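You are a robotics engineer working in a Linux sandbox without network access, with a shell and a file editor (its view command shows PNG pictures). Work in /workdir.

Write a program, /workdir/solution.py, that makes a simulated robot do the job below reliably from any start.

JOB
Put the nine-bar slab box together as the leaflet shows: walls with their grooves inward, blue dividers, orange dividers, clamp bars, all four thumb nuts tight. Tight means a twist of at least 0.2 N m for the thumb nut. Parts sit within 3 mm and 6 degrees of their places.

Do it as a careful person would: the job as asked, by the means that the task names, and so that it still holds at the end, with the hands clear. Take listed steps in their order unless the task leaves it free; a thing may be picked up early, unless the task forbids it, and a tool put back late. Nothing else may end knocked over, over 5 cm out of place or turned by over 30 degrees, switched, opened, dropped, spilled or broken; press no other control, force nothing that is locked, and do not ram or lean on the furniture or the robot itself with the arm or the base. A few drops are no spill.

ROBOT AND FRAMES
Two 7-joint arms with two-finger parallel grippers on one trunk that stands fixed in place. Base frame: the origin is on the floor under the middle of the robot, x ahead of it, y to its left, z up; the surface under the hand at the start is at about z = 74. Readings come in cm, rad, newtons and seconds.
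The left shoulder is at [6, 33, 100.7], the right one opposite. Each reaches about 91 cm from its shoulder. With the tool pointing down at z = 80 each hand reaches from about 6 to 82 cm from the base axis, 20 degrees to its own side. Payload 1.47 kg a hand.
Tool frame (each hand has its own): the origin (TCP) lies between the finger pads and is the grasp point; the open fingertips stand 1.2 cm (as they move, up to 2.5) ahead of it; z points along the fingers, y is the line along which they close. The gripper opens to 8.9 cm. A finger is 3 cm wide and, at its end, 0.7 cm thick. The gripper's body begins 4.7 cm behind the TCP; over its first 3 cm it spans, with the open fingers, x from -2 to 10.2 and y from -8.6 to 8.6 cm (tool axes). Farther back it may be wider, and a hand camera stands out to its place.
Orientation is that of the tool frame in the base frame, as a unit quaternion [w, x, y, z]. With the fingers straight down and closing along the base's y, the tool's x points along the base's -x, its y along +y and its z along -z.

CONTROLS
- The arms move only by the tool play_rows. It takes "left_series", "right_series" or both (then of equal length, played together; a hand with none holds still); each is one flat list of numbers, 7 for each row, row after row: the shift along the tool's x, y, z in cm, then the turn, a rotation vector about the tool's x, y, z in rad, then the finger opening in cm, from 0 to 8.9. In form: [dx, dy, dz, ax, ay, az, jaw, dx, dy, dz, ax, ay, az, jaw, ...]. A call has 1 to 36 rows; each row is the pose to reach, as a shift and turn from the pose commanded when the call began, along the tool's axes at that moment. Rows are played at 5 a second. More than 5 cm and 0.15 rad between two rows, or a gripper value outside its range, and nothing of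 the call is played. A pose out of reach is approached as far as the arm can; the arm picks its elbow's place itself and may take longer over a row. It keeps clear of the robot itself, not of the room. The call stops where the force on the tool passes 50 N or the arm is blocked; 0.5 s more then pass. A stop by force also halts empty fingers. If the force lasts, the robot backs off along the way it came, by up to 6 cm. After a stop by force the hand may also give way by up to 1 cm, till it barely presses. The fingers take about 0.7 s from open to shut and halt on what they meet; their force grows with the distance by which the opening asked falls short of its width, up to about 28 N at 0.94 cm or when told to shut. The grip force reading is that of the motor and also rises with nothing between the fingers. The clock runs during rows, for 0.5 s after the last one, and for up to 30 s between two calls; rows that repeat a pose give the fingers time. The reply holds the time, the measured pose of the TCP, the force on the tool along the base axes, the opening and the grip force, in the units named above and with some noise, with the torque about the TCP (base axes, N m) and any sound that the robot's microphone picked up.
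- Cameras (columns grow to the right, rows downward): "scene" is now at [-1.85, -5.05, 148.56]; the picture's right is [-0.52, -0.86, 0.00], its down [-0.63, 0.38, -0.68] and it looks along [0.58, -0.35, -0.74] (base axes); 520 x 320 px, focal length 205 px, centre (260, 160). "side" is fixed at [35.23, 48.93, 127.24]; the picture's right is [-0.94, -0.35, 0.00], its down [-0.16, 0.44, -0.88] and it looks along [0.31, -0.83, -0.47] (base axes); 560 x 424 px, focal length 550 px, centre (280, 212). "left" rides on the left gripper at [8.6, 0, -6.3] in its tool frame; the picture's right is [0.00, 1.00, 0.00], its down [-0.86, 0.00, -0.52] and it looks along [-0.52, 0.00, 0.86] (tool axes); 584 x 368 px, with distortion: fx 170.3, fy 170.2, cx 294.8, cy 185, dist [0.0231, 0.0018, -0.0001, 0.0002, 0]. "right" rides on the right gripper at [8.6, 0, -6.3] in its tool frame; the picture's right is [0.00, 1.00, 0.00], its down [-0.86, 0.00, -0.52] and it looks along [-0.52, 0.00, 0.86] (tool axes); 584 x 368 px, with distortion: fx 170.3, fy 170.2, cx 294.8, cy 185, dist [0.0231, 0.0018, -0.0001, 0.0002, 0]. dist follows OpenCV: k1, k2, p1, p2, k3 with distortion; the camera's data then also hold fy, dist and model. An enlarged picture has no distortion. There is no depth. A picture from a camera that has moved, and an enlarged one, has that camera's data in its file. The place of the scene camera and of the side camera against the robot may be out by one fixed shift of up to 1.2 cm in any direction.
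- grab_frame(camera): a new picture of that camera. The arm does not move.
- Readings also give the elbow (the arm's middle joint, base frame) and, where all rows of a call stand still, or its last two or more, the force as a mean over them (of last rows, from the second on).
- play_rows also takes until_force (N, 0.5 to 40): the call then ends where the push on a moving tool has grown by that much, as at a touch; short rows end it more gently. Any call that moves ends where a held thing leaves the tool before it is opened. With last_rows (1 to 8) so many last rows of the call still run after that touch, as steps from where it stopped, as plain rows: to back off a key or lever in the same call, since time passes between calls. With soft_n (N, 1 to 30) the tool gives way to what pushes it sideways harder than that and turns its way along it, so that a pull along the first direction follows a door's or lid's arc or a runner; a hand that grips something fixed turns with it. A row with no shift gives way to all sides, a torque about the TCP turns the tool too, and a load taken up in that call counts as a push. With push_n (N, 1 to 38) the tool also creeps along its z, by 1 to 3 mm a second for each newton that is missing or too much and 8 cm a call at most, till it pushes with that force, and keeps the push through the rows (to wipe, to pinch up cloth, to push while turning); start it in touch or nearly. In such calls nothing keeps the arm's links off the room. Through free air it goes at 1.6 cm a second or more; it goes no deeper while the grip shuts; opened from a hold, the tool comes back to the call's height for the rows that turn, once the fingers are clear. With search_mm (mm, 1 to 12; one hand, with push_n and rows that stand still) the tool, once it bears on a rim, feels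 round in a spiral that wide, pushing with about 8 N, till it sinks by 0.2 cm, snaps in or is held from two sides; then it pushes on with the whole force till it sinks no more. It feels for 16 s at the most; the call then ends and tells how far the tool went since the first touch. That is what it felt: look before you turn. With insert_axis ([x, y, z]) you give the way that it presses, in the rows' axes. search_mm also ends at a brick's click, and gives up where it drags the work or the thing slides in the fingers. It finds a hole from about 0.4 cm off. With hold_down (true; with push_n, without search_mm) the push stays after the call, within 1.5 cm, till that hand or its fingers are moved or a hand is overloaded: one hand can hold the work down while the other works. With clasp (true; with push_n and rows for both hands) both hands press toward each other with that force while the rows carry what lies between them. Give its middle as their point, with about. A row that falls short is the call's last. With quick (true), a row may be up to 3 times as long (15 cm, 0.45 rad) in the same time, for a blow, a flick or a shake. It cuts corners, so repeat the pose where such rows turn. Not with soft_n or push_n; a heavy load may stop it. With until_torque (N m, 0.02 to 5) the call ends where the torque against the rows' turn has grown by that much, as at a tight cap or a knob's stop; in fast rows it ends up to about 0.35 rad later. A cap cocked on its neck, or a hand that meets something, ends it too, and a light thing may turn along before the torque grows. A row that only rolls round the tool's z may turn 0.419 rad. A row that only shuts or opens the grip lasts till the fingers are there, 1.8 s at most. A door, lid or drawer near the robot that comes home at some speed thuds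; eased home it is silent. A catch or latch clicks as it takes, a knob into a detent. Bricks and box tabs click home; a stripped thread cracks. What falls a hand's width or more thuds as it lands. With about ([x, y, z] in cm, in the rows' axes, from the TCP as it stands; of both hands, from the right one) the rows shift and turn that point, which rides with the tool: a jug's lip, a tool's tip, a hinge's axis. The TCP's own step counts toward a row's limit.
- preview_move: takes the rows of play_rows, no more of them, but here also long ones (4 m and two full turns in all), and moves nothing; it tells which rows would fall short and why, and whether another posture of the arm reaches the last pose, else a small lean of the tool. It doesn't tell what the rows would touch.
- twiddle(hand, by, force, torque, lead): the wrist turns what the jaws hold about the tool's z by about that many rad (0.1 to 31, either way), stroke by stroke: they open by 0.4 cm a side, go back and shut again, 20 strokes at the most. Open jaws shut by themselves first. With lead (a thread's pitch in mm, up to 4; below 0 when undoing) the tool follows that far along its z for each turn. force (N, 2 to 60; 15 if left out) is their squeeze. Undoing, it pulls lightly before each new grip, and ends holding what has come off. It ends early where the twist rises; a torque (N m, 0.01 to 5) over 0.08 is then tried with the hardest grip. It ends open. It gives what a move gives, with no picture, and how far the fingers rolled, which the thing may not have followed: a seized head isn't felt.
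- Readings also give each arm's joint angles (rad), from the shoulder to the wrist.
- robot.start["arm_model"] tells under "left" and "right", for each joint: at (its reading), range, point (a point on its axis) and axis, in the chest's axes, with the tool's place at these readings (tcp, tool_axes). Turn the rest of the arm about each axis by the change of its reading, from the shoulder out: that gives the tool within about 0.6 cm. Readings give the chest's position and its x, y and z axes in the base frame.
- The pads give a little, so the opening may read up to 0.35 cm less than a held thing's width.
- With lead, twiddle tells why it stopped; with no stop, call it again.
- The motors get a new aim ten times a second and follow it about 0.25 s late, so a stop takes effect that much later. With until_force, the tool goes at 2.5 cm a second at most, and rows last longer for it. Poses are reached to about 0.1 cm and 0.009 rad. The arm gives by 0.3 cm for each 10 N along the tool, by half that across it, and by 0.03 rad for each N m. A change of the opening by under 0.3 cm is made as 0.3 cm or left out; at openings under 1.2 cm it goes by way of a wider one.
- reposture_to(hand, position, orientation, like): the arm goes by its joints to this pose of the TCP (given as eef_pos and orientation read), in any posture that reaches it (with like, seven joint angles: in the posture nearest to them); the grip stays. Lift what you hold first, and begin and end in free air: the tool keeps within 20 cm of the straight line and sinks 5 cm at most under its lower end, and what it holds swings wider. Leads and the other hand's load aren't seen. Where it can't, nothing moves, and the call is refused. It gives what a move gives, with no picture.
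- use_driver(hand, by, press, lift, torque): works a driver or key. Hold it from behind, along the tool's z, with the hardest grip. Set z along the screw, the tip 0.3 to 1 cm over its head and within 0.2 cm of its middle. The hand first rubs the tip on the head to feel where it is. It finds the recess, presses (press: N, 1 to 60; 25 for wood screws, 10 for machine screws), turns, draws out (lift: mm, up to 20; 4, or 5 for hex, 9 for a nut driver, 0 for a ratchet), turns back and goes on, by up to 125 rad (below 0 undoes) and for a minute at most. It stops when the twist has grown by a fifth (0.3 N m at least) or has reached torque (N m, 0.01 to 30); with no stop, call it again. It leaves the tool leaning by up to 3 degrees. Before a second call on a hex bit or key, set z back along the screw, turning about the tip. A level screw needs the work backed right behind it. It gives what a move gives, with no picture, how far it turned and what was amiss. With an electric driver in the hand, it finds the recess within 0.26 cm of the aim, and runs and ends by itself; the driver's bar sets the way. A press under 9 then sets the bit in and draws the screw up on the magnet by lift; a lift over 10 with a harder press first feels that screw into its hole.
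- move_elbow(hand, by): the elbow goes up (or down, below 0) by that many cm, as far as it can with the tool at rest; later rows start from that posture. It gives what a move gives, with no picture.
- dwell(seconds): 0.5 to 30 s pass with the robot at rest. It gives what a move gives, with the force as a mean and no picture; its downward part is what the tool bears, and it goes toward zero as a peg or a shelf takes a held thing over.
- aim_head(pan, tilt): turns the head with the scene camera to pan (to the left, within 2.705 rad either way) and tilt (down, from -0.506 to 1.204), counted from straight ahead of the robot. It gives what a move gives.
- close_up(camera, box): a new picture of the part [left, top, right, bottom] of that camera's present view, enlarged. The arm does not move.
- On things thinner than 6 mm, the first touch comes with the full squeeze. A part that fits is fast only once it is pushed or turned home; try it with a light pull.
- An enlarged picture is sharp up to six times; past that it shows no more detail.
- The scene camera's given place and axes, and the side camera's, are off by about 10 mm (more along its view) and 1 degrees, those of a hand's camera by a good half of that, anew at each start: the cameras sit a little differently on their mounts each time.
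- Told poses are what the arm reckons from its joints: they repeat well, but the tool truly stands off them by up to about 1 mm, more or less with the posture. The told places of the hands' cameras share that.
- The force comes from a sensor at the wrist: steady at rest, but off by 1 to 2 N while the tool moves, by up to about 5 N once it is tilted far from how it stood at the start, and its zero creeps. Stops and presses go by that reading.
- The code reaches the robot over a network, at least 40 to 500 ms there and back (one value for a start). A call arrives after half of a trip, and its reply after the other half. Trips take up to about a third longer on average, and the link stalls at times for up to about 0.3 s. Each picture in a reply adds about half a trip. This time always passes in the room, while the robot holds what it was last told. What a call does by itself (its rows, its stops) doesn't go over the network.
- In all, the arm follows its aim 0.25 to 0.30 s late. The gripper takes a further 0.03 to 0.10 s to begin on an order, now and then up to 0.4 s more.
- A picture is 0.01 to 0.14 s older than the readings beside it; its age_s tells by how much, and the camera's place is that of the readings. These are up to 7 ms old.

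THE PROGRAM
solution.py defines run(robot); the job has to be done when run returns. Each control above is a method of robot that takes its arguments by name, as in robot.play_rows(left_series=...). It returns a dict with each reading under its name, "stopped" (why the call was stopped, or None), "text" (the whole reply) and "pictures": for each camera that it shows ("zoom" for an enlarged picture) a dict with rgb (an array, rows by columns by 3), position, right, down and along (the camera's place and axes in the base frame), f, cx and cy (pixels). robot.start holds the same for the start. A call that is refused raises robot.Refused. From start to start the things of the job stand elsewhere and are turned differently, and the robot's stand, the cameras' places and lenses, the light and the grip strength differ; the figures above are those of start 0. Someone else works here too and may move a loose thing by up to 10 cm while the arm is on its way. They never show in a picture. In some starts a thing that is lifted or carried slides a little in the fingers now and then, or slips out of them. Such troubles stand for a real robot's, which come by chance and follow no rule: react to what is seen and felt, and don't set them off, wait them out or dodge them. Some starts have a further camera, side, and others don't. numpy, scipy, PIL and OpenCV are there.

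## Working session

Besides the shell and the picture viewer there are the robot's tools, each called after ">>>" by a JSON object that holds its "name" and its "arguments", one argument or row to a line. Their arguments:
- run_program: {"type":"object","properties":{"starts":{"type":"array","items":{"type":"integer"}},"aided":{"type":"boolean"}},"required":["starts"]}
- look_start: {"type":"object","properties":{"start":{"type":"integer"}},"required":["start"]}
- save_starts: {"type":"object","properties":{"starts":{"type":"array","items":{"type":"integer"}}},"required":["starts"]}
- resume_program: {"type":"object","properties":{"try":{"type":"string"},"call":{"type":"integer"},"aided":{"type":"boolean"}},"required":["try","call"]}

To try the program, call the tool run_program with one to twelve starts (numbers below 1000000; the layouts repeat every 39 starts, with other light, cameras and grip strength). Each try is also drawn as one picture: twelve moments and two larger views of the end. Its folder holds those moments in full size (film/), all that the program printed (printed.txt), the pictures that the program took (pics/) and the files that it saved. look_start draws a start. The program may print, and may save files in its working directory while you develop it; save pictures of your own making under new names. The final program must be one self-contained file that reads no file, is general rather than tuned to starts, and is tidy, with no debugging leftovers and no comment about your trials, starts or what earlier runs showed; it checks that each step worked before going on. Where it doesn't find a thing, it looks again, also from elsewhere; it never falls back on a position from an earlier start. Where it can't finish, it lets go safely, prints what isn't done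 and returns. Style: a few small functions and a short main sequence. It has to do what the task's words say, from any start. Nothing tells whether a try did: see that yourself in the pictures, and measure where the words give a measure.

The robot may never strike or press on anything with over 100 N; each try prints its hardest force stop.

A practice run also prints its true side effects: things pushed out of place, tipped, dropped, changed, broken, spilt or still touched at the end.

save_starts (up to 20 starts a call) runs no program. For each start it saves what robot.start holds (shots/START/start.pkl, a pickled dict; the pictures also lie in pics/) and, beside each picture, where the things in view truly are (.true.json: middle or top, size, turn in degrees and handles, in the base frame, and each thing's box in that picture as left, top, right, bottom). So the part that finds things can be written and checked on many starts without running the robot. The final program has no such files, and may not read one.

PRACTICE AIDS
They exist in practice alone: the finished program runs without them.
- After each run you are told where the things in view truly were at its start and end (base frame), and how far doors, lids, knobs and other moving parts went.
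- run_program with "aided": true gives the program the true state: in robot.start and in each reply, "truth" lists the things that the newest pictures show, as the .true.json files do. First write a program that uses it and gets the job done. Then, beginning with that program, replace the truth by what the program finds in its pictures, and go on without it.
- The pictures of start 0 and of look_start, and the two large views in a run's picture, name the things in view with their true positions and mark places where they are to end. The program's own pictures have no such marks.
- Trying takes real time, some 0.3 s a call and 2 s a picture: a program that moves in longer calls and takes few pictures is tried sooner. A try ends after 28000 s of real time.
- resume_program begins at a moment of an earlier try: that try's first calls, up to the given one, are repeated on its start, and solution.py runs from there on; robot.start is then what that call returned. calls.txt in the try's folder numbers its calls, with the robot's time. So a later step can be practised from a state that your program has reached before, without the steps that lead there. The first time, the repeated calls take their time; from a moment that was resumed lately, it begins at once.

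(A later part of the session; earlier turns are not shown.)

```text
  grip t=336.9 rt=472 p=[ 42.6  -46.83  76.61] a=[90.2 -0.1  0.1] e=[ 0.1  -0.03 -0.04] F=[0.1, 0.7, -0.2] T=[-0.1, 0.01, -0.01] gap=2.55 gf=27.5
  move t=338.9 rt=476 p=[ 42.58 -46.86  88.01] a=[90.2 -0.1  0.1] e=[ 0.08 -0.06  0.01] F=[0.2, 0.5, -1.3] T=[-0.11, 0.04, 0.0] gap=2.55 gf=28.5
lifted ('thumb nut', [42.5, -46.8, 86.0], -22.0, 0)
  move t=341.3 rt=480 p=[ 55.01 -23.63  85.61] a=[90.2 -0.1  0.1] e=[-0.09  0.07 -0.04] F=[0.1, 0.5, -0.5] T=[-0.09, 0.01, -0.01] gap=2.55 gf=28.2
hover ('thumb nut', [55.0, -23.6, 83.6], -22.0, 0)
  move t=342.9 rt=485 p=[ 55.09 -23.62  84.36] a=[90.3 -0.   0. ] e=[-0.01  0.08  0.06] F=[0.5, 2.0, 1.4] T=[-0.11, -0.03, -0.01] gap=2.52 gf=27.7
down ('thumb nut', [55.0, -23.7, 82.4], -17.0, 0)
  move t=345.9 rt=498 p=[ 55.11 -23.65  84.33] a=[4.5 0.2 0.1] e=[0.01 0.05 0.03] F=[0.7, 2.5, 0.3] T=[-0.09, -0.02, 0.01] gap=2.52 gf=27.9
  grip t=346.9 rt=500 p=[ 55.06 -23.76  84.26] a=[4.5 0.2 0.1] e=[-0.04 -0.06 -0.04] F=[-0.1, 0.6, -0.4] T=[-0.1, -0.02, 0.01] gap=3.83 gf=0.0
  move t=347.7 rt=501 p=[ 54.99 -23.74  87.99] a=[4.5 0.3 0.1] e=[-0.11 -0.04 -0.01] F=[0.1, 0.4, -0.3] T=[-0.08, 0.02, -0.01] gap=3.83 gf=0.1
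after ('thumb nut', [55.0, -23.7, 82.4], -103.0, 0)
  move t=349.3 rt=503 p=[ 59.63 -34.23  92.01] a=[4.5 0.2 0.2] e=[0.03 0.07 0.01] F=[0.0, 0.6, -0.3] T=[-0.1, 0.01, 0.01] gap=3.83 gf=0.0
base ('slab box base', [63.6, -34.3, 78.1], -90.0, 0)
end ('slab box base', [63.6, -34.3, 78.1], -90.0, 0)
end ('long wall', [55.7, -34.3, 77.7], 90.0, 0)
end ('long wall', [71.4, -34.2, 77.7], -90.0, 0)
end ('short wall', [63.5, -24.4, 77.7], 0.0, 0)
end ('short wall', [63.6, -44.2, 77.7], -180.0, 0)
end ('blue divider', [61.3, -34.3, 77.7], 90.0, 0)
end ('blue divider', [66.0, -34.2, 77.7], -90.0, 0)
end ('orange divider', [63.7, -31.1, 77.7], 1.0, 0)
end ('orange divider', [63.6, -37.4, 77.7], -179.0, 0)
end ('clamp bar', [72.0, -34.3, 80.7], 90.0, 0)
end ('clamp bar', [55.1, -34.4, 80.7], 91.0, 0)
end ('thumb nut', [72.0, -23.6, 82.4], 122.0, 0)
end ('thumb nut', [76.8, -46.8, 75.3], 152.0, 90)
end ('thumb nut', [55.0, -23.7, 82.4], -103.0, 0)
end ('thumb nut', [65.2, -69.7, 74.6], -3.0, 0)
end ('slab box leaflet', [93.3, -33.6, 87.3], -88.0, 0)

start 4: the program crashed; ended at 179 s after 120 calls; force stops 0; side effects: sm nut2 on the floor; pressed on curing rack with the arm or base; picture: runs/008_start4/film.png
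truly, at the start (base frame, cm): slab box base middle [71.6, -27.6, 78.1], turned -87.0 degrees; long wall middle [68.9, -11.7, 77.1], turned 0.0 degrees; long wall middle [68.9, -45.1, 77.1], turned -180.0 degrees; short wall middle [68.9, -7.4, 77.1], turned 0.0 degrees; short wall middle [68.9, -49.4, 77.1], turned -180.0 degrees; blue divider middle [68.9, -3.4, 77.1], turned 0.0 degrees; blue divider middle [68.9, -53.4, 77.1], turned -180.0 degrees; orange divider middle [68.9, 0.1, 77.1], turned 0.0 degrees; orange divider middle [68.9, -56.9, 77.1], turned -180.0 degrees; clamp bar middle [45.1, -26.0, 74.5], turned -96.0 degrees; clamp bar middle [53.1, -19.1, 74.5], turned -91.0 degrees; thumb nut middle [53.4, 5.8, 74.6], turned 66.0 degrees; thumb nut middle [58.1, -21.4, 74.6], turned -94.0 degrees; thumb nut middle [58.2, -32.1, 74.6], turned -155.0 degrees; thumb nut middle [49.9, -43.1, 74.6], turned -103.0 degrees; green soap strip middle [54.9, 40.3, 74.7], turned -1.0 degrees
truly, at the end (base frame, cm): 
e t=168.1 rt=194 p=[ 42.62 -37.75  80.37] a=[90.2 -0.6 -0.1] e=[0. 0. 0.] F=[-0.3, 0.0, -0.4] T=[-0.01, -0.05, 0.0] gap=1.47 gf=28.3 the right forearm leant on something, up to 46 N stopped in row 4 (right hand): the arm was blocked (forearm on something outside); the commanded pose is now the measured one
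lifted ('thumb nut', [42.6, -37.5, 77.4], 24.0, 180)
LOST
  move t=169.9 rt=197 p=[ 42.24 -38.14  81.26] a=[91.6 -3.   1.3] e=[0. 0. 0.] F=[-0.2, 2.0, 0.2] T=[-0.21, -0.02, 0.01] gap=4.23 gf=0.2 the right forearm leant on something, up to 186 N stopped in row 2 (right hand): the arm was blocked (forearm on something outside); the commanded pose is now the measured one
  now ('thumb nut', [51.4, -43.2, 74.6], -105.0, 0)
  move t=171.6 rt=199 p=[ 42.01 -38.2   81.17] a=[92.1 -3.8  1.8] e=[0. 0. 0.] F=[0.1, -0.1, -0.5] T=[0.01, 0.02, 0.0] gap=4.23 gf=0.0 the right forearm leant on something, up to 52 N heard: thud stopped in row 2 (right hand): the arm was blocked (forearm on something outside); the commanded pose is now the measured one
base ('slab box base', [71.6, -27.6, 78.1], -87.0, 0)
== carry long wall [68.9, -11.7, 77.1] -> [ 63.81 -28.01  77.7 ]
  move t=174.4 rt=203 p=[ 42.67 -37.19  81.22] a=[92.7 -4.6  2.3] e=[0. 0. 0.] F=[0.0, 0.1, -0.3] T=[-0.03, 0.0, 0.0] gap=2.83 gf=0.0 the right forearm leant on something, up to 58 N stopped in row 2 (right hand): the arm was blocked (forearm on something outside); the commanded pose is now the measured one
MOVED ('long wall', [68.9, -11.7, 77.1], 0.0, 0)
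  move t=178.2 rt=206 p=[ 60.84 -11.72  99.94] a=[ 0.1 -0.  -0.3] e=[-0.06 -0.02 -0.06] F=[0.2, 0.3, -0.3] T=[-0.04, 0.04, 0.01] gap=2.83 gf=0.1
  to None
Traceback (most recent call last):
  File "solution.py", line 144, in run
    carry(near(things,name,[69,by+25*sy]),T[0,3],T[1,3],77.7 if 'wall' in name else 77.65,np.arctan2(T[1,0],T[0,0]),5,op,drag if (name,sy)==('long wall',1) else None)
    ~~~~~^^^^^^^^^^^^^^^^^^^^^^^^^^^^^^^^^^^^^^^^^^^^^^^^^^^^^^^^^^^^^^^^^^^^^^^^^^^^^^^^^^^^^^^^^^^^^^^^^^^^^^^^^^^^^^^^^^^^^^^^^^^^^^^^^^^^^^^^^^^^^^^^^^^^^^^^^^^^^
  File "solution.py", line 105, in carry
    f=fetch(t)
  File "solution.py", line 82, in fetch
    x,y,z=t['centre']
          ~^^^^^^^^^^
TypeError: 'NoneType' object is not subscriptable

start 5: the program crashed; ended at 117 s after 93 calls; force stops 0; side effects: none; picture: runs/008_start5/film.png
truly, at the start (base frame, cm): slab box base middle [71.4, -29.1, 78.1], turned -91.0 degrees; long wall middle [68.9, -11.7, 77.1], turned 0.0 degrees; long wall middle [68.9, -45.1, 77.1], turned -180.0 degrees; short wall middle [68.9, -7.4, 77.1], turned 0.0 degrees; short wall middle [68.9, -49.4, 77.1], turned -180.0 degrees; blue divider middle [68.9, -3.4, 77.1], turned 0.0 degrees; blue divider middle [68.9, -53.4, 77.1], turned -180.0 degrees; orange divider middle [68.9, 0.1, 77.1], turned 0.0 degrees; orange divider middle [68.9, -56.9, 77.1], turned -180.0 degrees; clamp bar middle [56.2, -26.4, 74.5], turned -90.0 degrees; clamp bar middle [51.0, -27.7, 74.5], turned -86.0 degrees; thumb nut middle [38.8, -20.8, 74.6], turned -162.0 degrees; thumb nut middle [47.0, -9.4, 74.6], turned 159.0 degrees; thumb nut middle [54.2, -50.2, 74.6], turned 6.0 degrees; thumb nut middle [59.2, -64.7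, 74.6], turned -119.0 degrees; green soap strip middle [54.9, 9.8, 74.7], turned 0.0 degrees
truly, at the end (base frame, cm): 
118.0, 180)
  move t=106.7 rt=132 p=[ 44.02 -36.04  77.91] a=[-89.8   0.1  -0.1] e=[ 0.02 -0.04 -0.04] F=[0.3, -0.3, -1.5] T=[0.04, 0.05, -0.01] gap=2.21 gf=27.9
  elbow 21.2 t=108.2 rt=134 p=[ 43.97 -35.96  77.91] a=[-89.8   0.1  -0.1] e=[0. 0. 0.] F=[0.2, -0.1, -1.2] T=[0.0, 0.03, -0.01] gap=2.21 gf=28.0
hover ('clamp bar', [44.0, -36.0, 75.7], 90.0, 180)
  move t=110.0 rt=137 p=[ 44.09 -35.98  76.68] a=[-90.2   0.2   0.2] e=[0.09 0.01 0.  ] F=[-0.3, -0.1, -0.1] T=[-0.12, 0.03, -0.06] gap=2.21 gf=27.6 stopped in row 3 (right hand): the force on the tool changed by as much as was asked; the commanded pose now lies on the row's line, as far along as the tool got
down ('clamp bar', [44.1, -36.0, 74.5], 90.0, 180)
JAM
  grip t=111.2 rt=138 p=[ 44.03 -36.04  76.68] a=[-90.2   0.2   0.3] e=[ 0.03 -0.05  0.  ] F=[0.2, 0.2, -0.3] T=[-0.03, 0.03, -0.01] gap=3.91 gf=0.0
  move t=112.4 rt=140 p=[ 44.   -35.94  82.37] a=[-90.2   0.2   0.2] e=[0. 0. 0.] F=[-0.1, 0.1, -0.4] T=[-0.01, -0.01, -0.01] gap=3.96 gf=0.1 the right forearm leant on something, up to 39 N stopped in row 3 (right hand): the arm was blocked (forearm on something outside); the commanded pose is now the measured one
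after None
== carry clamp bar [51.0, -27.7, 74.5] -> [ 47.  -28.   74.5]
  move t=114.3 rt=142 p=[ 44.74 -35.13  82.5 ] a=[-89.5   1.3  -0.3] e=[0. 0. 0.] F=[0.3, 0.3, -0.3] T=[-0.05, 0.04, -0.01] gap=3.96 gf=0.1 the right forearm leant on something, up to 51 N stopped in row 2 (right hand): the arm was blocked (forearm on something outside); the commanded pose is now the measured one
MOVED ('clamp bar', [51.0, -27.7, 74.5], -86.0, 0)
  move t=117.0 rt=144 p=[ 50.41 -19.76  99.99] a=[-86.    0.2   0.2] e=[-0.03 -0.04 -0.01] F=[0.2, -0.2, -0.5] T=[0.03, 0.04, -0.01] gap=3.96 gf=0.1
  to None
Traceback (most recent call last):
  File "solution.py", line 134, in run
    loose[i]=carry(t,best[1],best[2],t['centre'][2],rad(90)*(1 if a>0 or t['name']=='thumb nut' else -1),0.5,4) or t
             ~~~~~^^^^^^^^^^^^^^^^^^^^^^^^^^^^^^^^^^^^^^^^^^^^^^^^^^^^^^^^^^^^^^^^^^^^^^^^^^^^^^^^^^^^^^^^^^^^^
  File "solution.py", line 105, in carry
    f=fetch(t)
  File "solution.py", line 82, in fetch
    x,y,z=t['centre']
          ~^^^^^^^^^^
TypeError: 'NoneType' object is not subscriptable

start 6: the program crashed; ended at 95 s after 79 calls; force stops 0; side effects: sm nut2 on the floor; picture: runs/008_start6/film.png
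truly, at the start (base frame, cm): slab box base middle [71.4, -28.4, 78.1], turned -90.0 degrees; long wall middle [68.9, -11.7, 77.1], turned 0.0 degrees; long wall middle [68.9, -45.1, 77.1], turned -180.0 degrees; short wall middle [68.9, -7.4, 77.1], turned 0.0 degrees; short wall middle [68.9, -49.4, 77.1], turned -180.0 degrees; blue divider middle [68.9, -3.4, 77.1], turned 0.0 degrees; blue divider middle [68.9, -53.4, 77.1], turned -180.0 degrees; orange divider middle [68.9, 0.1, 77.1], turned 0.0 degrees; orange divider middle [68.9, -56.9, 77.1], turned -180.0 degrees; clamp bar middle [54.3, -24.3, 74.5], turned -93.0 degrees; clamp bar middle [42.1, -26.3, 74.5], turned 101.0 degrees; thumb nut middle [66.5, 6.2, 74.6], turned -82.0 degrees; thumb nut middle [53.5, -7.9, 74.6], turned -19.0 degrees; thumb nut middle [49.8, -44.9, 74.6], turned -145.0 degrees; thumb nut middle [54.8, -40.0, 74.6], turned -80.0 degrees; green soap strip middle [54.9, 9.8, 74.7], turned 0.0 degrees
truly, at the end (base frame, cm): 
', [46.6, -43.7, 85.6], -145.0, 1)
LOST
  move t=84.0 rt=103 p=[ 47.03 -42.47  88.14] a=[90.3 -1.5  0.9] e=[0. 0. 0.] F=[-0.4, 0.1, -0.2] T=[-0.03, -0.04, 0.0] gap=4.0 gf=0.1 the right forearm leant on something, up to 49 N heard: thud stopped in row 2 (right hand): the arm was blocked (forearm on something outside); the commanded pose is now the measured one
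  now ('thumb nut', [42.2, -47.0, 74.6], -65.0, 0)
== carry thumb nut [42.2, -47.0, 74.6] -> [ 43.  -44.   74.6]
  move t=85.2 rt=105 p=[ 46.51 -42.94  87.97] a=[90.5 -1.9  1.2] e=[0. 0. 0.] F=[-0.4, 0.3, -0.3] T=[-0.05, -0.04, 0.01] gap=4.28 gf=0.1 the right forearm leant on something, up to 28 N heard: thud stopped in row 3 (right hand): the arm was blocked (forearm on something outside); the commanded pose is now the measured one
  move t=90.9 rt=110 p=[ 42.26 -47.15  76.61] a=[90.1 -0.   0. ] e=[ 0.06 -0.15 -0.04] F=[-0.2, 0.5, -0.1] T=[-0.09, -0.01, 0.01] gap=4.28 gf=0.1 the right forearm leant on something, up to 5 N
  grip t=92.0 rt=112 p=[ 42.26 -47.07  76.63] a=[90.1 -0.   0. ] e=[ 0.06 -0.07 -0.02] F=[-0.2, 0.4, -0.1] T=[-0.05, -0.02, 0.01] gap=2.6 gf=26.8
  move t=93.6 rt=115 p=[ 42.2  -47.07  82.5 ] a=[90.1 -0.8  0.2] e=[0. 0. 0.] F=[-0.4, 0.2, -0.6] T=[-0.05, -0.05, 0.01] gap=2.6 gf=27.3 the right forearm leant on something, up to 43 N stopped in row 5 (right hand): the arm was blocked (forearm on something outside); the commanded pose is now the measured one
lifted None
LOST
  move t=95.4 rt=117 p=[ 42.69 -46.13  82.68] a=[91.  -1.5  0.8] e=[0. 0. 0.] F=[-0.3, 0.6, -0.3] T=[-0.08, -0.03, 0.03] gap=4.2 gf=0.1 the right forearm leant on something, up to 59 N stopped in row 2 (right hand): the arm was blocked (forearm on something outside); the commanded pose is now the measured one
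  now None
Traceback (most recent call last):
  File "solution.py", line 134, in run
    loose[i]=carry(t,best[1],best[2],t['centre'][2],rad(90)*(1 if a>0 or t['name']=='thumb nut' else -1),0.5,4) or t
             ~~~~~^^^^^^^^^^^^^^^^^^^^^^^^^^^^^^^^^^^^^^^^^^^^^^^^^^^^^^^^^^^^^^^^^^^^^^^^^^^^^^^^^^^^^^^^^^^^^
  File "solution.py", line 105, in carry
    f=fetch(t)
  File "solution.py", line 82, in fetch
    x,y,z=t['centre']
          ~^^^^^^^^^^
TypeError: 'NoneType' object is not subscriptable

start 8: the program ran to its end; ended at 429 s after 378 calls; force stops 0; side effects: pressed on curing rack with the arm or base; picture: runs/008_start8/film.png
truly, at the start (base frame, cm): slab box base middle [69.0, -32.8, 78.1], turned -95.0 degrees; long wall middle [68.9, -16.7, 77.1], turned 0.0 degrees; long wall middle [68.9, -50.1, 77.1], turned -180.0 degrees; short wall middle [68.9, -12.4, 77.1], turned 0.0 degrees; short wall middle [68.9, -54.4, 77.1], turned -180.0 degrees; blue divider middle [68.9, -8.4, 77.1], turned 0.0 degrees; blue divider middle [68.9, -58.4, 77.1], turned -180.0 degrees; orange divider middle [68.9, -4.9, 77.1], turned 0.0 degrees; orange divider middle [68.9, -61.9, 77.1], turned -180.0 degrees; clamp bar middle [38.8, -31.4, 74.5], turned -102.0 degrees; clamp bar middle [54.0, -32.3, 74.5], turned -92.0 degrees; thumb nut middle [57.9, -12.1, 74.6], turned 36.0 degrees; thumb nut middle [51.3, -6.0, 74.6], turned 111.0 degrees; thumb nut middle [41.0, -54.2, 74.6], turned -177.0 degrees; thumb nut middle [63.5, -67.0, 74.6], turned 89.0 degrees; green soap strip middle [54.9, 4.8, 74.7], turned 0.0 degrees
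truly, at the end (base frame, cm): slab box base middle [63.9, -32.7, 78.1], turned -90.0 degrees; long wall middle [56.1, -32.7, 77.7], turned 90.0 degrees; long wall middle [71.7, -32.8, 77.7], turned -90.0 degrees; short wall middle [64.0, -22.8, 77.7], turned 0.0 degrees; short wall middle [63.9, -42.6, 77.7], turned 180.0 degrees; blue divider middle [61.5, -32.8, 77.7], turned 90.0 degrees; blue divider middle [66.3, -32.8, 77.7], turned -90.0 degrees; orange divider middle [63.9, -29.7, 77.7], turned 0.0 degrees; orange divider middle [71.4, -66.0, 75.4], turned 172.0 degrees; clamp bar middle [72.4, -32.7, 80.7], turned -90.0 degrees; clamp bar middle [55.5, -32.7, 80.7], turned 90.0 degrees; thumb nut middle [72.4, -22.1, 82.4], turned -50.0 degrees; thumb nut middle [72.4, -43.3, 82.4], turned 24.0 degrees; thumb nut middle [55.4, -22.1, 81.8], turned 89.0 degrees; thumb nut middle [63.8, -67.0, 74.6], turned 86.0 degrees; green soap strip middle [54.9, 35.3, 74.7], turned -1.0 degrees
der); short by 1.2 cm and 0.0 rad)
  elbow 12.5 t=419.2 rt=577 p=[ 63.61 -67.37  84.38] a=[89.8  0.  -0.3] e=[0. 0. 0.] F=[0.1, -0.1, -0.6] T=[0.02, 0.0, 0.01] gap=4.14 gf=0.0 right hand out of reach, approached as far as the arm can: row 1
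  move t=422.9 rt=581 p=[ 63.75 -67.27  78.28] a=[90.2  0.2 -0. ] e=[ 0.07 -0.11 -0.  ] F=[-0.6, -0.8, 1.6] T=[0.02, -0.06, -0.01] gap=4.14 gf=0.0 stopped in row 8 (right hand): the force on the tool changed by as much as was asked; the commanded pose now lies on the row's line, as far along as the tool got
  grip t=424.8 rt=584 p=[ 63.7  -67.21  78.39] a=[90.3 -0.3  0.3] e=[ 0.02 -0.05  0.11] F=[0.0, -0.9, 3.4] T=[0.02, 0.04, 0.01] gap=0.0 gf=17.0
  move t=426.4 rt=586 p=[ 63.73 -67.    85.15] a=[90.2 -0.3  0.3] e=[0. 0. 0.] F=[-0.1, 0.1, -0.5] T=[-0.01, -0.02, 0.0] gap=0.0 gf=17.7 right hand out of reach, approached as far as the arm can: row 4 (row 4: joint 1 at its end (1 is at the shoulder); short by 0.9 cm and 0.0 rad)
lifted ('thumb nut', [63.8, -67.0, 74.6], 86.0, 0)
LOST
  move t=427.8 rt=588 p=[ 63.7 -67.1  85.2] a=[90.8 -0.2  0.4] e=[0. 0. 0.] F=[0.1, -0.2, -0.6] T=[0.04, 0.01, 0.0] gap=4.14 gf=0.1 right hand out of reach, approached as far as the arm can: row 1 (row 1: joint 1 at its end (1 is at the shoulder); short by 3.3 cm and 0.0 rad)
  now ('thumb nut', [63.8, -67.0, 74.6], 86.0, 0)
  move t=428.8 rt=589 p=[ 63.73 -66.94  86.12] a=[90.8 -0.2  0.4] e=[0. 0. 0.] F=[-0.1, 0.1, -0.7] T=[-0.01, -0.02, 0.01] gap=4.14 gf=0.0 right hand out of reach, approached as far as the arm can: row 1 (row 1: joint 1 at its end (1 is at the shoulder); short by 1.5 cm and 0.0 rad)
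base ('slab box base', [63.9, -32.7, 78.1], -90.0, 0)
end ('slab box base', [63.9, -32.7, 78.1], -90.0, 0)
end ('long wall', [56.1, -32.7, 77.7], 90.0, 0)
end ('long wall', [71.7, -32.8, 77.7], -90.0, 0)
end ('short wall', [64.0, -22.8, 77.7], 0.0, 0)
end ('short wall', [63.9, -42.6, 77.7], 180.0, 0)
end ('blue divider', [61.5, -32.8, 77.7], 90.0, 0)
end ('blue divider', [66.3, -32.8, 77.7], -90.0, 0)
end ('orange divider', [63.9, -29.7, 77.7], 0.0, 0)
end ('orange divider', [71.4, -66.0, 75.4], 172.0, 90)
end ('clamp bar', [72.4, -32.7, 80.7], -90.0, 0)
end ('clamp bar', [55.5, -32.7, 80.7], 90.0, 0)
end ('thumb nut', [72.4, -22.1, 82.4], -50.0, 0)
end ('thumb nut', [72.4, -43.3, 82.4], 24.0, 0)
end ('thumb nut', [55.4, -22.1, 81.8], 89.0, 180)
end ('thumb nut', [63.8, -67.0, 74.6], 86.0, 0)
end ('green soap strip', [54.9, 35.3, 74.7], -1.0, 0)

start 9: the program crashed; ended at 397 s after 291 calls; force stops 0; side effects: none; picture: runs/008_start9/film.png
truly, at the start (base frame, cm): slab box base middle [70.2, -29.4, 78.1], turned -92.0 degrees; long wall middle [68.9, -11.7, 77.1], turned 0.0 degrees; long wall middle [68.9, -45.1, 77.1], turned -180.0 degrees; short wall middle [68.9, -7.4, 77.1], turned 0.0 degrees; short wall middle [68.9, -49.4, 77.1], turned -180.0 degrees; blue divider middle [68.9, -3.4, 77.1], turned 0.0 degrees; blue divider middle [68.9, -53.4, 77.1], turned -180.0 degrees; orange divider middle [68.9, 0.1, 77.1], turned 0.0 degrees; orange divider middle [68.9, -56.9, 77.1], turned -180.0 degrees; clamp bar middle [57.0, -27.3, 74.5], turned -88.0 degrees; clamp bar middle [52.3, -28.4, 74.5], turned -87.0 degrees; thumb nut middle [52.4, -55.7, 74.6], turned 138.0 degrees; thumb nut middle [41.9, -19.3, 74.6], turned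 154.0 degrees; thumb nut middle [41.5, -46.2, 74.6], turned -124.0 degrees; thumb nut middle [47.9, -46.0, 74.6], turned -153.0 degrees; green soap strip middle [54.9, 9.8, 74.7], turned 0.0 degrees
truly, at the end (base frame, cm): 
gap=3.81 gf=0.1
  move t=379.1 rt=531 p=[ 72.22 -40.12  87.86] a=[ 4.1 -0.1  0. ] e=[-0.06 -0.07 -0.14] F=[0.3, -0.4, -0.2] T=[0.06, 0.03, 0.01] gap=3.81 gf=0.0
after ('thumb nut', [72.2, -40.1, 82.4], 69.0, 0)
  move t=381.9 rt=534 p=[ 59.71 -29.51  91.95] a=[ 4.1 -0.1  0.1] e=[ 0.01 -0.11 -0.05] F=[0.3, -0.8, 0.0] T=[0.11, 0.05, 0.02] gap=3.81 gf=0.0
base ('slab box base', [63.7, -29.4, 78.1], -90.0, 0)
== carry thumb nut [41.5, -46.2, 74.6] -> [ 55.2 -18.8  82.4]
  move t=385.4 rt=537 p=[ 43.59 -44.29  88.01] a=[80.8  0.  -0.2] e=[0. 0. 0.] F=[1.0, -0.1, -0.3] T=[0.01, 0.13, 0.01] gap=4.21 gf=0.0 the right forearm leant on something, up to 18 N stopped in row 13 (right hand): the arm was blocked (forearm on something outside); the commanded pose is now the measured one
  move t=391.4 rt=544 p=[ 41.33 -46.26  76.6 ] a=[89.4  0.2  0. ] e=[-0.17 -0.06 -0.05] F=[0.7, -0.5, -0.1] T=[0.08, 0.11, 0.01] gap=4.21 gf=0.2 the right forearm leant on something, up to 8 N
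  grip t=393.0 rt=546 p=[ 41.33 -46.26  76.6 ] a=[89.4  0.2  0. ] e=[-0.17 -0.06 -0.05] F=[0.6, -0.4, -0.2] T=[0.08, 0.1, 0.01] gap=2.59 gf=28.0
  move t=395.3 rt=550 p=[ 41.3  -45.64  85.08] a=[90.3 -0.4  0.7] e=[0. 0. 0.] F=[0.5, -0.2, -0.5] T=[0.04, 0.08, 0.0] gap=2.59 gf=28.1 the right forearm leant on something, up to 43 N stopped in row 6 (right hand): the arm was blocked (forearm on something outside); the commanded pose is now the measured one
lifted ('thumb nut', [41.3, -45.6, 83.1], -123.0, 1)
LOST
  move t=396.7 rt=553 p=[ 41.31 -45.87  85.58] a=[91.5 -0.7  1.5] e=[0. 0. 0.] F=[0.5, -0.2, -0.2] T=[0.03, 0.08, 0.0] gap=4.16 gf=0.1 the right forearm leant on something, up to 49 N stopped in row 2 (right hand): the arm was blocked (forearm on something outside); the commanded pose is now the measured one
  now None
Traceback (most recent call last):
  File "solution.py", line 148, in run
    T=B()@frame(u,v); carry(t,T[0,3],T[1,3],82.4,rad(90),0.4,3.8,lambda G:R.move(R.aim@frame(yaw=1.5)))
                      ~~~~~^^^^^^^^^^^^^^^^^^^^^^^^^^^^^^^^^^^^^^^^^^^^^^^^^^^^^^^^^^^^^^^^^^^^^^^^^^^^
  File "solution.py", line 105, in carry
    f=fetch(t)
  File "solution.py", line 82, in fetch
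    x,y,z=t['centre']
          ~^^^^^^^^^^
TypeError: 'NoneType' object is not subscriptable

start 10: the program ran to its end; ended at 405 s after 318 calls; force stops 0; side effects: none; picture: runs/008_start10/film.png
truly, at the start (base frame, cm): slab box base middle [68.4, -29.9, 78.1], turned -82.0 degrees; long wall middle [68.9, -11.7, 77.1], turned 0.0 degrees; long wall middle [68.9, -45.1, 77.1], turned -180.0 degrees; short wall middle [68.9, -7.4, 77.1], turned 0.0 degrees; short wall middle [68.9, -49.4, 77.1], turned -180.0 degrees; blue divider middle [68.9, -3.4, 77.1], turned 0.0 degrees; blue divider middle [68.9, -53.4, 77.1], turned -180.0 degrees; orange divider middle [68.9, 0.1, 77.1], turned 0.0 degrees; orange divider middle [68.9, -56.9, 77.1], turned -180.0 degrees; clamp bar middle [42.7, -5.1, 74.5], turned 59.0 degrees; clamp bar middle [35.6, -45.5, 74.5], turned -73.0 degrees; thumb nut middle [59.2, 5.2, 74.6], turned -38.0 degrees; thumb nut middle [48.1, -19.0, 74.6], turned 153.0 degrees; thumb nut middle [45.3, -54.9, 74.6], turned -92.0 degrees; thumb nut middle [63.4, -67.2, 74.6], turned 139.0 degrees; green soap strip middle [54.9, 9.8, 74.7], turned 0.0 degrees
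truly, at the end (base frame, cm): slab box base middle [63.8, -30.0, 78.1], turned -90.0 degrees; long wall middle [56.0, -30.0, 77.7], turned 90.0 degrees; long wall middle [71.6, -30.0, 77.7], turned -90.0 degrees; short wall middle [63.9, -20.1, 77.7], turned 0.0 degrees; short wall middle [63.8, -39.9, 77.7], turned -180.0 degrees; blue divider middle [61.4, -30.0, 77.7], turned 90.0 degrees; blue divider middle [66.3, -30.0, 77.7], turned -90.0 degrees; orange divider middle [63.9, -26.9, 77.7], turned 0.0 degrees; orange divider middle [63.9, -33.1, 77.7], turned -180.0 degrees; clamp bar middle [72.3, -30.0, 80.7], turned 90.0 degrees; clamp bar middle [55.3, -30.0, 80.7], turned 90.0 degrees; thumb nut middle [72.3, -19.4, 82.4], turned -128.0 degrees; thumb nut middle [48.3, -19.0, 74.6], turned 153.0 degrees; thumb nut middle [55.3, -19.5, 82.4], turned -178.0 degrees; thumb nut middle [66.2, -76.5, 74.6], turned 141.0 degrees; slab box leaflet middle [93.1, -27.5, 87.3], turned -89.0 degrees
T=[0.11, -0.01, -0.02] gap=3.75 gf=0.0
  move t=386.1 rt=533 p=[ 55.25 -19.36  88.04] a=[4.2 0.  0.1] e=[-0.05  0.04  0.04] F=[0.3, -0.5, 0.5] T=[0.08, 0.03, -0.02] gap=3.75 gf=0.1
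after ('thumb nut', [55.3, -19.5, 82.4], -178.0, 0)
  move t=387.9 rt=535 p=[ 59.79 -29.99  91.95] a=[ 4.2 -0.1  0.2] e=[-0.01  0.01 -0.05] F=[0.3, -0.4, 0.6] T=[0.06, 0.01, -0.01] gap=3.75 gf=0.0
base ('slab box base', [63.8, -30.0, 78.1], -90.0, 0)
== carry thumb nut [63.4, -67.2, 74.6] -> [ 55.3 -40.6  82.4]
  move t=391.7 rt=539 p=[ 63.36 -67.24  82.66] a=[89.9  0.2 -0.1] e=[-0.04 -0.04  0.01] F=[0.2, 0.0, 1.1] T=[-0.01, 0.0, -0.02] gap=4.17 gf=0.1
  move t=395.1 rt=542 p=[ 63.31 -67.22  76.61] a=[89.9  0.2 -0.1] e=[-0.09 -0.02 -0.04] F=[0.1, -0.6, 0.4] T=[0.09, -0.01, -0.01] gap=4.17 gf=0.0
  grip t=396.6 rt=544 p=[ 63.3  -67.21  76.62] a=[89.9  0.2 -0.1] e=[-0.1  -0.01 -0.03] F=[0.1, -0.6, 0.5] T=[0.1, 0.0, -0.01] gap=0.0 gf=19.1
  move t=398.8 rt=546 p=[ 63.33 -67.2   87.97] a=[89.9  0.2 -0.1] e=[-0.07  0.   -0.03] F=[-0.1, -0.6, 0.4] T=[0.1, -0.03, -0.02] gap=0.0 gf=19.2
lifted ('thumb nut', [66.2, -76.5, 74.6], 141.0, 0)
LOST
  move t=400.5 rt=548 p=[ 63.21 -73.27  93.98] a=[89.9  0.2 -0.3] e=[0. 0. 0.] F=[0.0, -0.1, 0.4] T=[0.03, -0.02, -0.02] gap=4.23 gf=0.0 right hand out of reach, approached as far as the arm can: row 3 (row 3: the arm is stretched; short by 2.8 cm and 0.0 rad)
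  now ('thumb nut', [66.2, -76.5, 74.6], 141.0, 0)
FAR ('thumb nut', [66.2, -76.5, 74.6], 141.0, 0)
  move t=404.5 rt=551 p=[ 59.86 -30.08  91.91] a=[89.8 -0.3  0.3] e=[ 0.06 -0.08 -0.09] F=[0.0, -0.3, 0.0] T=[0.06, -0.03, -0.02] gap=4.23 gf=0.0
base ('slab box base', [63.8, -30.0, 78.1], -90.0, 0)
end ('slab box base', [63.8, -30.0, 78.1], -90.0, 0)
end ('long wall', [56.0, -30.0, 77.7], 90.0, 0)
end ('long wall', [71.6, -30.0, 77.7], -90.0, 0)
end ('short wall', [63.9, -20.1, 77.7], 0.0, 0)
end ('short wall', [63.8, -39.9, 77.7], -180.0, 0)
end ('blue divider', [61.4, -30.0, 77.7], 90.0, 0)
end ('blue divider', [66.3, -30.0, 77.7], -90.0, 0)
end ('orange divider', [63.9, -26.9, 77.7], 0.0, 0)
end ('orange divider', [63.9, -33.1, 77.7], -180.0, 0)
end ('clamp bar', [72.3, -30.0, 80.7], 90.0, 0)
end ('clamp bar', [55.3, -30.0, 80.7], 90.0, 0)
end ('thumb nut', [72.3, -19.4, 82.4], -128.0, 0)
end ('thumb nut', [48.3, -19.0, 74.6], 153.0, 0)
end ('thumb nut', [55.3, -19.5, 82.4], -178.0, 0)
end ('thumb nut', [66.2, -76.5, 74.6], 141.0, 0)
end ('slab box leaflet', [93.1, -27.5, 87.3], -89.0, 0)

start 11: the program crashed; ended at 57 s after 39 calls; force stops 0; side effects: none; picture: runs/008_start11/film.png
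truly, at the start (base frame, cm): slab box base middle [71.6, -29.1, 78.1], turned -89.0 degrees; long wall middle [68.9, -11.7, 77.1], turned 0.0 degrees; long wall middle [68.9, -45.1, 77.1], turned -180.0 degrees; short wall middle [68.9, -7.4, 77.1], turned 0.0 degrees; short wall middle [68.9, -49.4, 77.1], turned -180.0 degrees; blue divider middle [68.9, -3.4, 77.1], turned 0.0 degrees; blue divider middle [68.9, -53.4, 77.1], turned -180.0 degrees; orange divider middle [68.9, 0.1, 77.1], turned 0.0 degrees; orange divider middle [68.9, -56.9, 77.1], turned -180.0 degrees; clamp bar middle [58.0, -27.6, 74.5], turned -92.0 degrees; clamp bar middle [50.2, -34.7, 74.5], turned -82.0 degrees; thumb nut middle [41.8, -14.2, 74.6], turned -101.0 degrees; thumb nut middle [47.4, -15.1, 74.6], turned 95.0 degrees; thumb nut middle [68.4, -69.2, 74.6], turned 10.0 degrees; thumb nut middle [53.9, -55.5, 74.6], turned 40.0 degrees; green soap strip middle [54.9, 40.3, 74.7], turned -1.0 degrees
truly, at the end (base frame, cm): 
05] F=[0.2, 0.0, 0.1] T=[0.01, 0.03, -0.01] gap=0.0 gf=18.9
  move t=37.8 rt=40 p=[ 66.66 -29.04  91.95] a=[-135.1   -0.     0. ] e=[ 0.06  0.06 -0.05] F=[0.1, -0.2, 0.0] T=[0.03, 0.01, -0.01] gap=0.0 gf=18.8
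== carry clamp bar [58.0, -27.6, 74.5] -> [ 42.  -32.   74.5]
  move t=45.6 rt=48 p=[ 58.03 -27.7   82.61] a=[88.1 -0.3  0.3] e=[ 0.03 -0.1  -0.04] F=[0.0, -0.4, 0.2] T=[0.06, 0.0, 0.0] gap=3.8 gf=0.1
  elbow 9.5 t=47.1 rt=49 p=[ 57.99 -27.62  82.63] a=[88.1 -0.3  0.2] e=[0. 0. 0.] F=[0.0, -0.3, -0.2] T=[0.04, 0.01, 0.0] gap=3.8 gf=0.1 right hand out of reach, approached as far as the arm can: row 1
  move t=50.4 rt=52 p=[ 57.97 -27.62  76.61] a=[88.1  0.2  0.1] e=[-0.03 -0.02 -0.04] F=[0.2, -0.1, 0.4] T=[0.02, 0.04, 0.0] gap=3.8 gf=0.0
  grip t=51.9 rt=54 p=[ 57.97 -27.61  76.61] a=[88.1  0.2  0.1] e=[-0.03 -0.01 -0.04] F=[-0.5, -0.1, 0.8] T=[-0.16, 0.01, -0.07] gap=2.2 gf=27.8
  move t=54.0 rt=58 p=[ 57.98 -27.58  87.98] a=[88.1  0.2  0.1] e=[-0.02  0.02 -0.02] F=[0.3, -0.2, -1.3] T=[0.04, 0.04, -0.01] gap=2.2 gf=28.0
lifted ('clamp bar', [58.0, -27.6, 85.9], -92.0, 0)
  move t=55.7 rt=61 p=[ 45.42 -30.94  87.62] a=[89.9 -0.2 -0.1] e=[0. 0. 0.] F=[0.1, -0.1, -1.2] T=[0.02, 0.03, 0.0] gap=2.2 gf=27.8 the right forearm leant on something, up to 50 N stopped in row 5 (right hand): the arm was blocked (forearm on something outside); the commanded pose is now the measured one
hover ('clamp bar', [45.4, -31.0, 85.5], -90.0, 1)
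LOST
  move t=56.9 rt=63 p=[ 45.3  -30.72  88.  ] a=[90.4 -1.1  0.4] e=[0. 0. 0.] F=[-0.2, -0.1, 0.2] T=[0.02, 0.0, -0.01] gap=3.96 gf=0.0 the right forearm leant on something, up to 55 N heard: thud stopped in row 2 (right hand): the arm was blocked (forearm on something outside); the commanded pose is now the measured one
  now None
Traceback (most recent call last):
  File "solution.py", line 134, in run
    loose[i]=carry(t,best[1],best[2],t['centre'][2],rad(90)*(1 if a>0 or t['name']=='thumb nut' else -1),0.5,4) or t
             ~~~~~^^^^^^^^^^^^^^^^^^^^^^^^^^^^^^^^^^^^^^^^^^^^^^^^^^^^^^^^^^^^^^^^^^^^^^^^^^^^^^^^^^^^^^^^^^^^^
  File "solution.py", line 104, in carry
    print('== carry',name,t['centre'],'->',np.array([x,y,z]))
                          ~^^^^^^^^^^
TypeError: 'NoneType' object is not subscriptable

start 12: the program ran to its end; ended at 373 s after 324 calls; force stops 0; side effects: none; picture: runs/008_start12/film.png
truly, at the start (base frame, cm): slab box base middle [70.5, -30.4, 78.1], turned -88.0 degrees; long wall middle [68.9, -11.7, 77.1], turned 0.0 degrees; long wall middle [68.9, -45.1, 77.1], turned -180.0 degrees; short wall middle [68.9, -7.4, 77.1], turned 0.0 degrees; short wall middle [68.9, -49.4, 77.1], turned -180.0 degrees; blue divider middle [68.9, -3.4, 77.1], turned 0.0 degrees; blue divider middle [68.9, -53.4, 77.1], turned -180.0 degrees; orange divider middle [68.9, 0.1, 77.1], turned 0.0 degrees; orange divider middle [68.9, -56.9, 77.1], turned -180.0 degrees; clamp bar middle [57.4, -28.4, 74.5], turned -90.0 degrees; clamp bar middle [50.7, -27.4, 74.5], turned -80.0 degrees; thumb nut middle [52.1, -3.3, 74.6], turned -103.0 degrees; thumb nut middle [53.0, -10.3, 74.6], turned -163.0 degrees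; thumb nut middle [41.6, -20.7, 74.6], turned -84.0 degrees; thumb nut middle [56.2, -60.4, 74.6], turned -179.0 degrees; green soap strip middle [54.9, 9.8, 74.7], turned 0.0 degrees
truly, at the end (base frame, cm): slab box base middle [63.8, -30.6, 78.1], turned -90.0 degrees; long wall middle [56.0, -30.6, 77.7], turned 90.0 degrees; long wall middle [71.6, -30.6, 77.7], turned -90.0 degrees; short wall middle [63.8, -20.7, 77.7], turned 0.0 degrees; short wall middle [63.8, -40.5, 77.7], turned 180.0 degrees; blue divider middle [61.5, -30.6, 77.7], turned 90.0 degrees; blue divider middle [66.2, -30.6, 77.7], turned -90.0 degrees; orange divider middle [63.9, -27.5, 77.7], turned 0.0 degrees; orange divider middle [63.8, -33.8, 77.7], turned 180.0 degrees; clamp bar middle [72.4, -30.7, 80.7], turned 90.0 degrees; clamp bar middle [55.3, -30.6, 80.7], turned 90.0 degrees; thumb nut middle [72.3, -20.0, 82.4], turned 170.0 degrees; thumb nut middle [72.3, -41.2, 82.4], turned 109.0 degrees; thumb nut middle [55.3, -20.0, 82.4], turned -170.0 degrees; thumb nut middle [55.3, -41.2, 82.4], turned 96.0 degrees; slab box leaflet middle [91.8, -22.4, 87.3], turned -90.0 degrees
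4]
  move t=357.5 rt=505 p=[ 56.28 -60.45  82.68] a=[90.   0.2  0. ] e=[ 0.08 -0.05  0.03] F=[0.1, 0.0, -0.4] T=[0.0, 0.01, 0.0] gap=4.15 gf=0.1
  move t=360.6 rt=508 p=[ 56.24 -60.46  76.59] a=[90.   0.2  0.1] e=[ 0.04 -0.06 -0.06] F=[0.1, -0.1, -0.5] T=[0.02, 0.02, 0.01] gap=4.15 gf=0.1
  grip t=361.7 rt=509 p=[ 56.23 -60.43  76.56] a=[90.   0.2  0.1] e=[ 0.03 -0.03 -0.09] F=[0.0, 0.1, -0.5] T=[0.0, 0.0, 0.01] gap=2.6 gf=28.1
  move t=363.6 rt=513 p=[ 56.19 -60.44  87.99] a=[90.   0.2  0.1] e=[-0.01 -0.04 -0.01] F=[0.1, 0.0, -1.1] T=[0.0, 0.01, 0.0] gap=2.6 gf=27.8
lifted ('thumb nut', [56.2, -60.5, 86.0], -179.0, 0)
  move t=365.7 rt=516 p=[ 55.28 -41.24  85.67] a=[90.   0.2  0. ] e=[-0.02 -0.04  0.02] F=[0.2, 0.1, -0.6] T=[-0.01, 0.03, 0.02] gap=2.6 gf=27.7
hover ('thumb nut', [55.3, -41.3, 83.7], -179.0, 0)
  move t=367.1 rt=520 p=[ 55.3  -41.22  84.37] a=[90.   0.2  0.2] e=[ 0.   -0.02  0.07] F=[-3.1, 1.3, 2.9] T=[0.03, 0.06, 0.02] gap=2.6 gf=27.4
down ('thumb nut', [55.3, -41.2, 82.4], -178.0, 0)
  move t=370.0 rt=531 p=[ 55.28 -41.2   84.35] a=[ 3.9 -0.1  0.1] e=[-0.02  0.    0.05] F=[-2.3, 1.1, 1.1] T=[0.0, 0.03, 0.03] gap=2.6 gf=27.8
  grip t=371.0 rt=533 p=[ 55.38 -41.26  84.32] a=[ 3.8 -0.1  0.1] e=[ 0.08 -0.06  0.02] F=[0.0, -0.1, -0.4] T=[0.01, 0.0, 0.0] gap=3.8 gf=0.2
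  move t=371.8 rt=533 p=[ 55.24 -41.19  87.95] a=[ 3.9 -0.1  0.1] e=[-0.06  0.01 -0.05] F=[0.2, -0.2, -0.7] T=[0.03, 0.04, 0.0] gap=3.8 gf=0.0
after ('thumb nut', [55.3, -41.2, 82.4], 96.0, 0)
  move t=373.3 rt=535 p=[ 59.85 -30.6   91.95] a=[ 3.8 -0.2  0. ] e=[ 0.05  0.   -0.05] F=[0.0, -0.3, -0.3] T=[0.05, -0.01, 0.0] gap=3.8 gf=0.0
base ('slab box base', [63.8, -30.6, 78.1], -90.0, 0)
end ('slab box base', [63.8, -30.6, 78.1], -90.0, 0)
end ('long wall', [56.0, -30.6, 77.7], 90.0, 0)
end ('long wall', [71.6, -30.6, 77.7], -90.0, 0)
end ('short wall', [63.8, -20.7, 77.7], 0.0, 0)
end ('short wall', [63.8, -40.5, 77.7], 180.0, 0)
end ('blue divider', [61.5, -30.6, 77.7], 90.0, 0)
end ('blue divider', [66.2, -30.6, 77.7], -90.0, 0)
end ('orange divider', [63.9, -27.5, 77.7], 0.0, 0)
end ('orange divider', [63.8, -33.8, 77.7], 180.0, 0)
end ('clamp bar', [72.4, -30.7, 80.7], 90.0, 0)
end ('clamp bar', [55.3, -30.6, 80.7], 90.0, 0)
end ('thumb nut', [72.3, -20.0, 82.4], 170.0, 0)
end ('thumb nut', [72.3, -41.2, 82.4], 109.0, 0)
end ('thumb nut', [55.3, -20.0, 82.4], -170.0, 0)
end ('thumb nut', [55.3, -41.2, 82.4], 96.0, 0)
end ('slab box leaflet', [91.8, -22.4, 87.3], -90.0, 0)

start 25: the program ran to its end; ended at 471 s after 339 calls; force stops 0; side effects: none; picture: runs/008_start25/film.png
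truly, at the start (base frame, cm): slab box base middle [76.0, -34.9, 78.1], turned -94.0 degrees; long wall middle [73.9, -16.7, 77.1], turned 0.0 degrees; long wall middle [73.9, -50.1, 77.1], turned -180.0 degrees; short wall middle [73.9, -12.4, 77.1], turned 0.0 degrees; short wall middle [73.9, -54.4, 77.1], turned -180.0 degrees; blue divider middle [73.9, -8.4, 77.1], turned 0.0 degrees; blue divider middle [73.9, -58.4, 77.1], turned -180.0 degrees; orange divider middle [73.9, -4.9, 77.1], turned 0.0 degrees; orange divider middle [73.9, -61.9, 77.1], turned -180.0 degrees; clamp bar middle [61.8, -36.2, 74.5], turned -86.0 degrees; clamp bar middle [56.7, -38.2, 74.5], turned -93.0 degrees; thumb nut middle [59.0, -12.3, 74.6], turned -64.0 degrees; thumb nut middle [50.6, -11.4, 74.6], turned 87.0 degrees; thumb nut middle [47.6, -28.0, 74.6], turned 126.0 degrees; thumb nut middle [51.9, -39.2, 74.6], turned 92.0 degrees; green soap strip middle [59.9, 4.8, 74.7], turned 0.0 degrees
truly, at the end (base frame, cm): slab box base middle [64.0, -34.9, 78.1], turned -90.0 degrees; long wall middle [56.1, -34.9, 77.7], turned 90.0 degrees; long wall middle [71.8, -34.9, 77.7], turned -90.0 degrees; short wall middle [64.0, -25.0, 77.7], turned 0.0 degrees; short wall middle [64.0, -44.8, 77.7], turned -180.0 degrees; blue divider middle [61.6, -34.9, 77.7], turned 90.0 degrees; blue divider middle [66.4, -34.9, 77.7], turned -90.0 degrees; orange divider middle [64.1, -31.8, 77.7], turned 0.0 degrees; orange divider middle [63.9, -38.0, 77.7], turned -180.0 degrees; clamp bar middle [72.6, -34.9, 80.7], turned 90.0 degrees; clamp bar middle [55.5, -35.0, 80.7], turned 90.0 degrees; thumb nut middle [72.4, -24.2, 82.4], turned -151.0 degrees; thumb nut middle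 [72.5, -45.4, 82.4], turned -7.0 degrees; thumb nut middle [59.3, -22.3, 75.1], turned 148.0 degrees; thumb nut middle [51.9, -49.2, 75.3], turned -167.0 degrees; slab box leaflet middle [98.0, -33.4, 87.3], turned -90.0 degrees
 76.68] a=[90.1 -0.2 -0.3] e=[ 0.05 -0.03  0.03] F=[0.0, 0.2, 0.5] T=[-0.02, 0.01, 0.01] gap=4.21 gf=0.0
  grip t=453.0 rt=639 p=[ 47.15 -22.13  76.71] a=[90.1 -0.2 -0.3] e=[ 0.05 -0.03  0.06] F=[0.2, 0.1, 0.4] T=[-0.02, 0.02, 0.01] gap=2.59 gf=28.3
  move t=455.5 rt=642 p=[ 47.09 -22.12  88.06] a=[90.1 -0.2 -0.2] e=[-0.01 -0.02  0.06] F=[0.1, 0.3, 0.2] T=[-0.04, 0.04, 0.01] gap=2.59 gf=28.1
lifted ('thumb nut', [47.1, -22.0, 86.0], 92.0, 0)
  move t=458.1 rt=645 p=[ 55.53 -45.6   85.78] a=[90.  -0.2 -0.4] e=[ 0.03 -0.1   0.13] F=[0.2, -0.1, 0.2] T=[0.0, 0.05, -0.01] gap=2.59 gf=27.8
hover ('thumb nut', [55.5, -45.4, 83.6], 92.0, 0)
SLID [ 0.03 -0.2   0.13]
  move t=460.8 rt=649 p=[ 55.64 -45.79  85.95] a=[90.1 -0.2 -0.3] e=[ 0.11 -0.09  0.17] F=[0.2, 0.2, 0.0] T=[-0.03, 0.03, 0.0] gap=2.59 gf=27.4
  move t=462.2 rt=651 p=[ 55.62 -45.83  84.9 ] a=[90.1 -0.1 -0.2] e=[ 0.09 -0.13  0.47] F=[-2.2, 1.2, 6.0] T=[0.01, 0.08, 0.01] gap=2.59 gf=28.1
down ('thumb nut', [55.6, -45.7, 82.8], 92.0, 1)
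JAM
  move t=465.6 rt=663 p=[ 55.69 -45.89  84.91] a=[ 4.1  0.2 -0.2] e=[ 0.16 -0.19  0.48] F=[-2.3, -0.7, 6.6] T=[-0.03, 0.09, 0.03] gap=2.59 gf=27.8
  grip t=467.2 rt=667 p=[ 55.67 -45.88  84.9 ] a=[ 4.1  0.2 -0.2] e=[ 0.14 -0.18  0.47] F=[0.1, 0.2, 0.3] T=[-0.01, 0.04, 0.0] gap=3.82 gf=0.0
  move t=468.2 rt=667 p=[ 55.56 -45.72  88.1 ] a=[ 4.2  0.2 -0.2] e=[ 0.03 -0.02  0.1 ] F=[0.1, 0.3, 0.8] T=[-0.04, 0.04, 0.01] gap=3.82 gf=0.1
after ('thumb nut', [51.9, -49.2, 75.3], -167.0, 90)
  move t=470.2 rt=669 p=[ 60.02 -34.95  92.11] a=[ 4.1  0.2 -0.4] e=[ 0.02 -0.05  0.11] F=[0.0, 0.0, 0.2] T=[0.0, 0.01, 0.0] gap=3.82 gf=0.1
base ('slab box base', [64.0, -34.9, 78.1], -90.0, 0)
end ('slab box base', [64.0, -34.9, 78.1], -90.0, 0)
end ('long wall', [56.1, -34.9, 77.7], 90.0, 0)
end ('long wall', [71.8, -34.9, 77.7], -90.0, 0)
end ('short wall', [64.0, -25.0, 77.7], 0.0, 0)
end ('short wall', [64.0, -44.8, 77.7], -180.0, 0)
end ('blue divider', [61.6, -34.9, 77.7], 90.0, 0)
end ('blue divider', [66.4, -34.9, 77.7], -90.0, 0)
end ('orange divider', [64.1, -31.8, 77.7], 0.0, 0)
end ('orange divider', [63.9, -38.0, 77.7], -180.0, 0)
end ('clamp bar', [72.6, -34.9, 80.7], 90.0, 0)
end ('clamp bar', [55.5, -35.0, 80.7], 90.0, 0)
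end ('thumb nut', [72.4, -24.2, 82.4], -151.0, 0)
end ('thumb nut', [72.5, -45.4, 82.4], -7.0, 0)
end ('thumb nut', [59.3, -22.3, 75.1], 148.0, 47)
end ('thumb nut', [51.9, -49.2, 75.3], -167.0, 90)
end ('slab box leaflet', [98.0, -33.4, 87.3], -90.0, 0)
```

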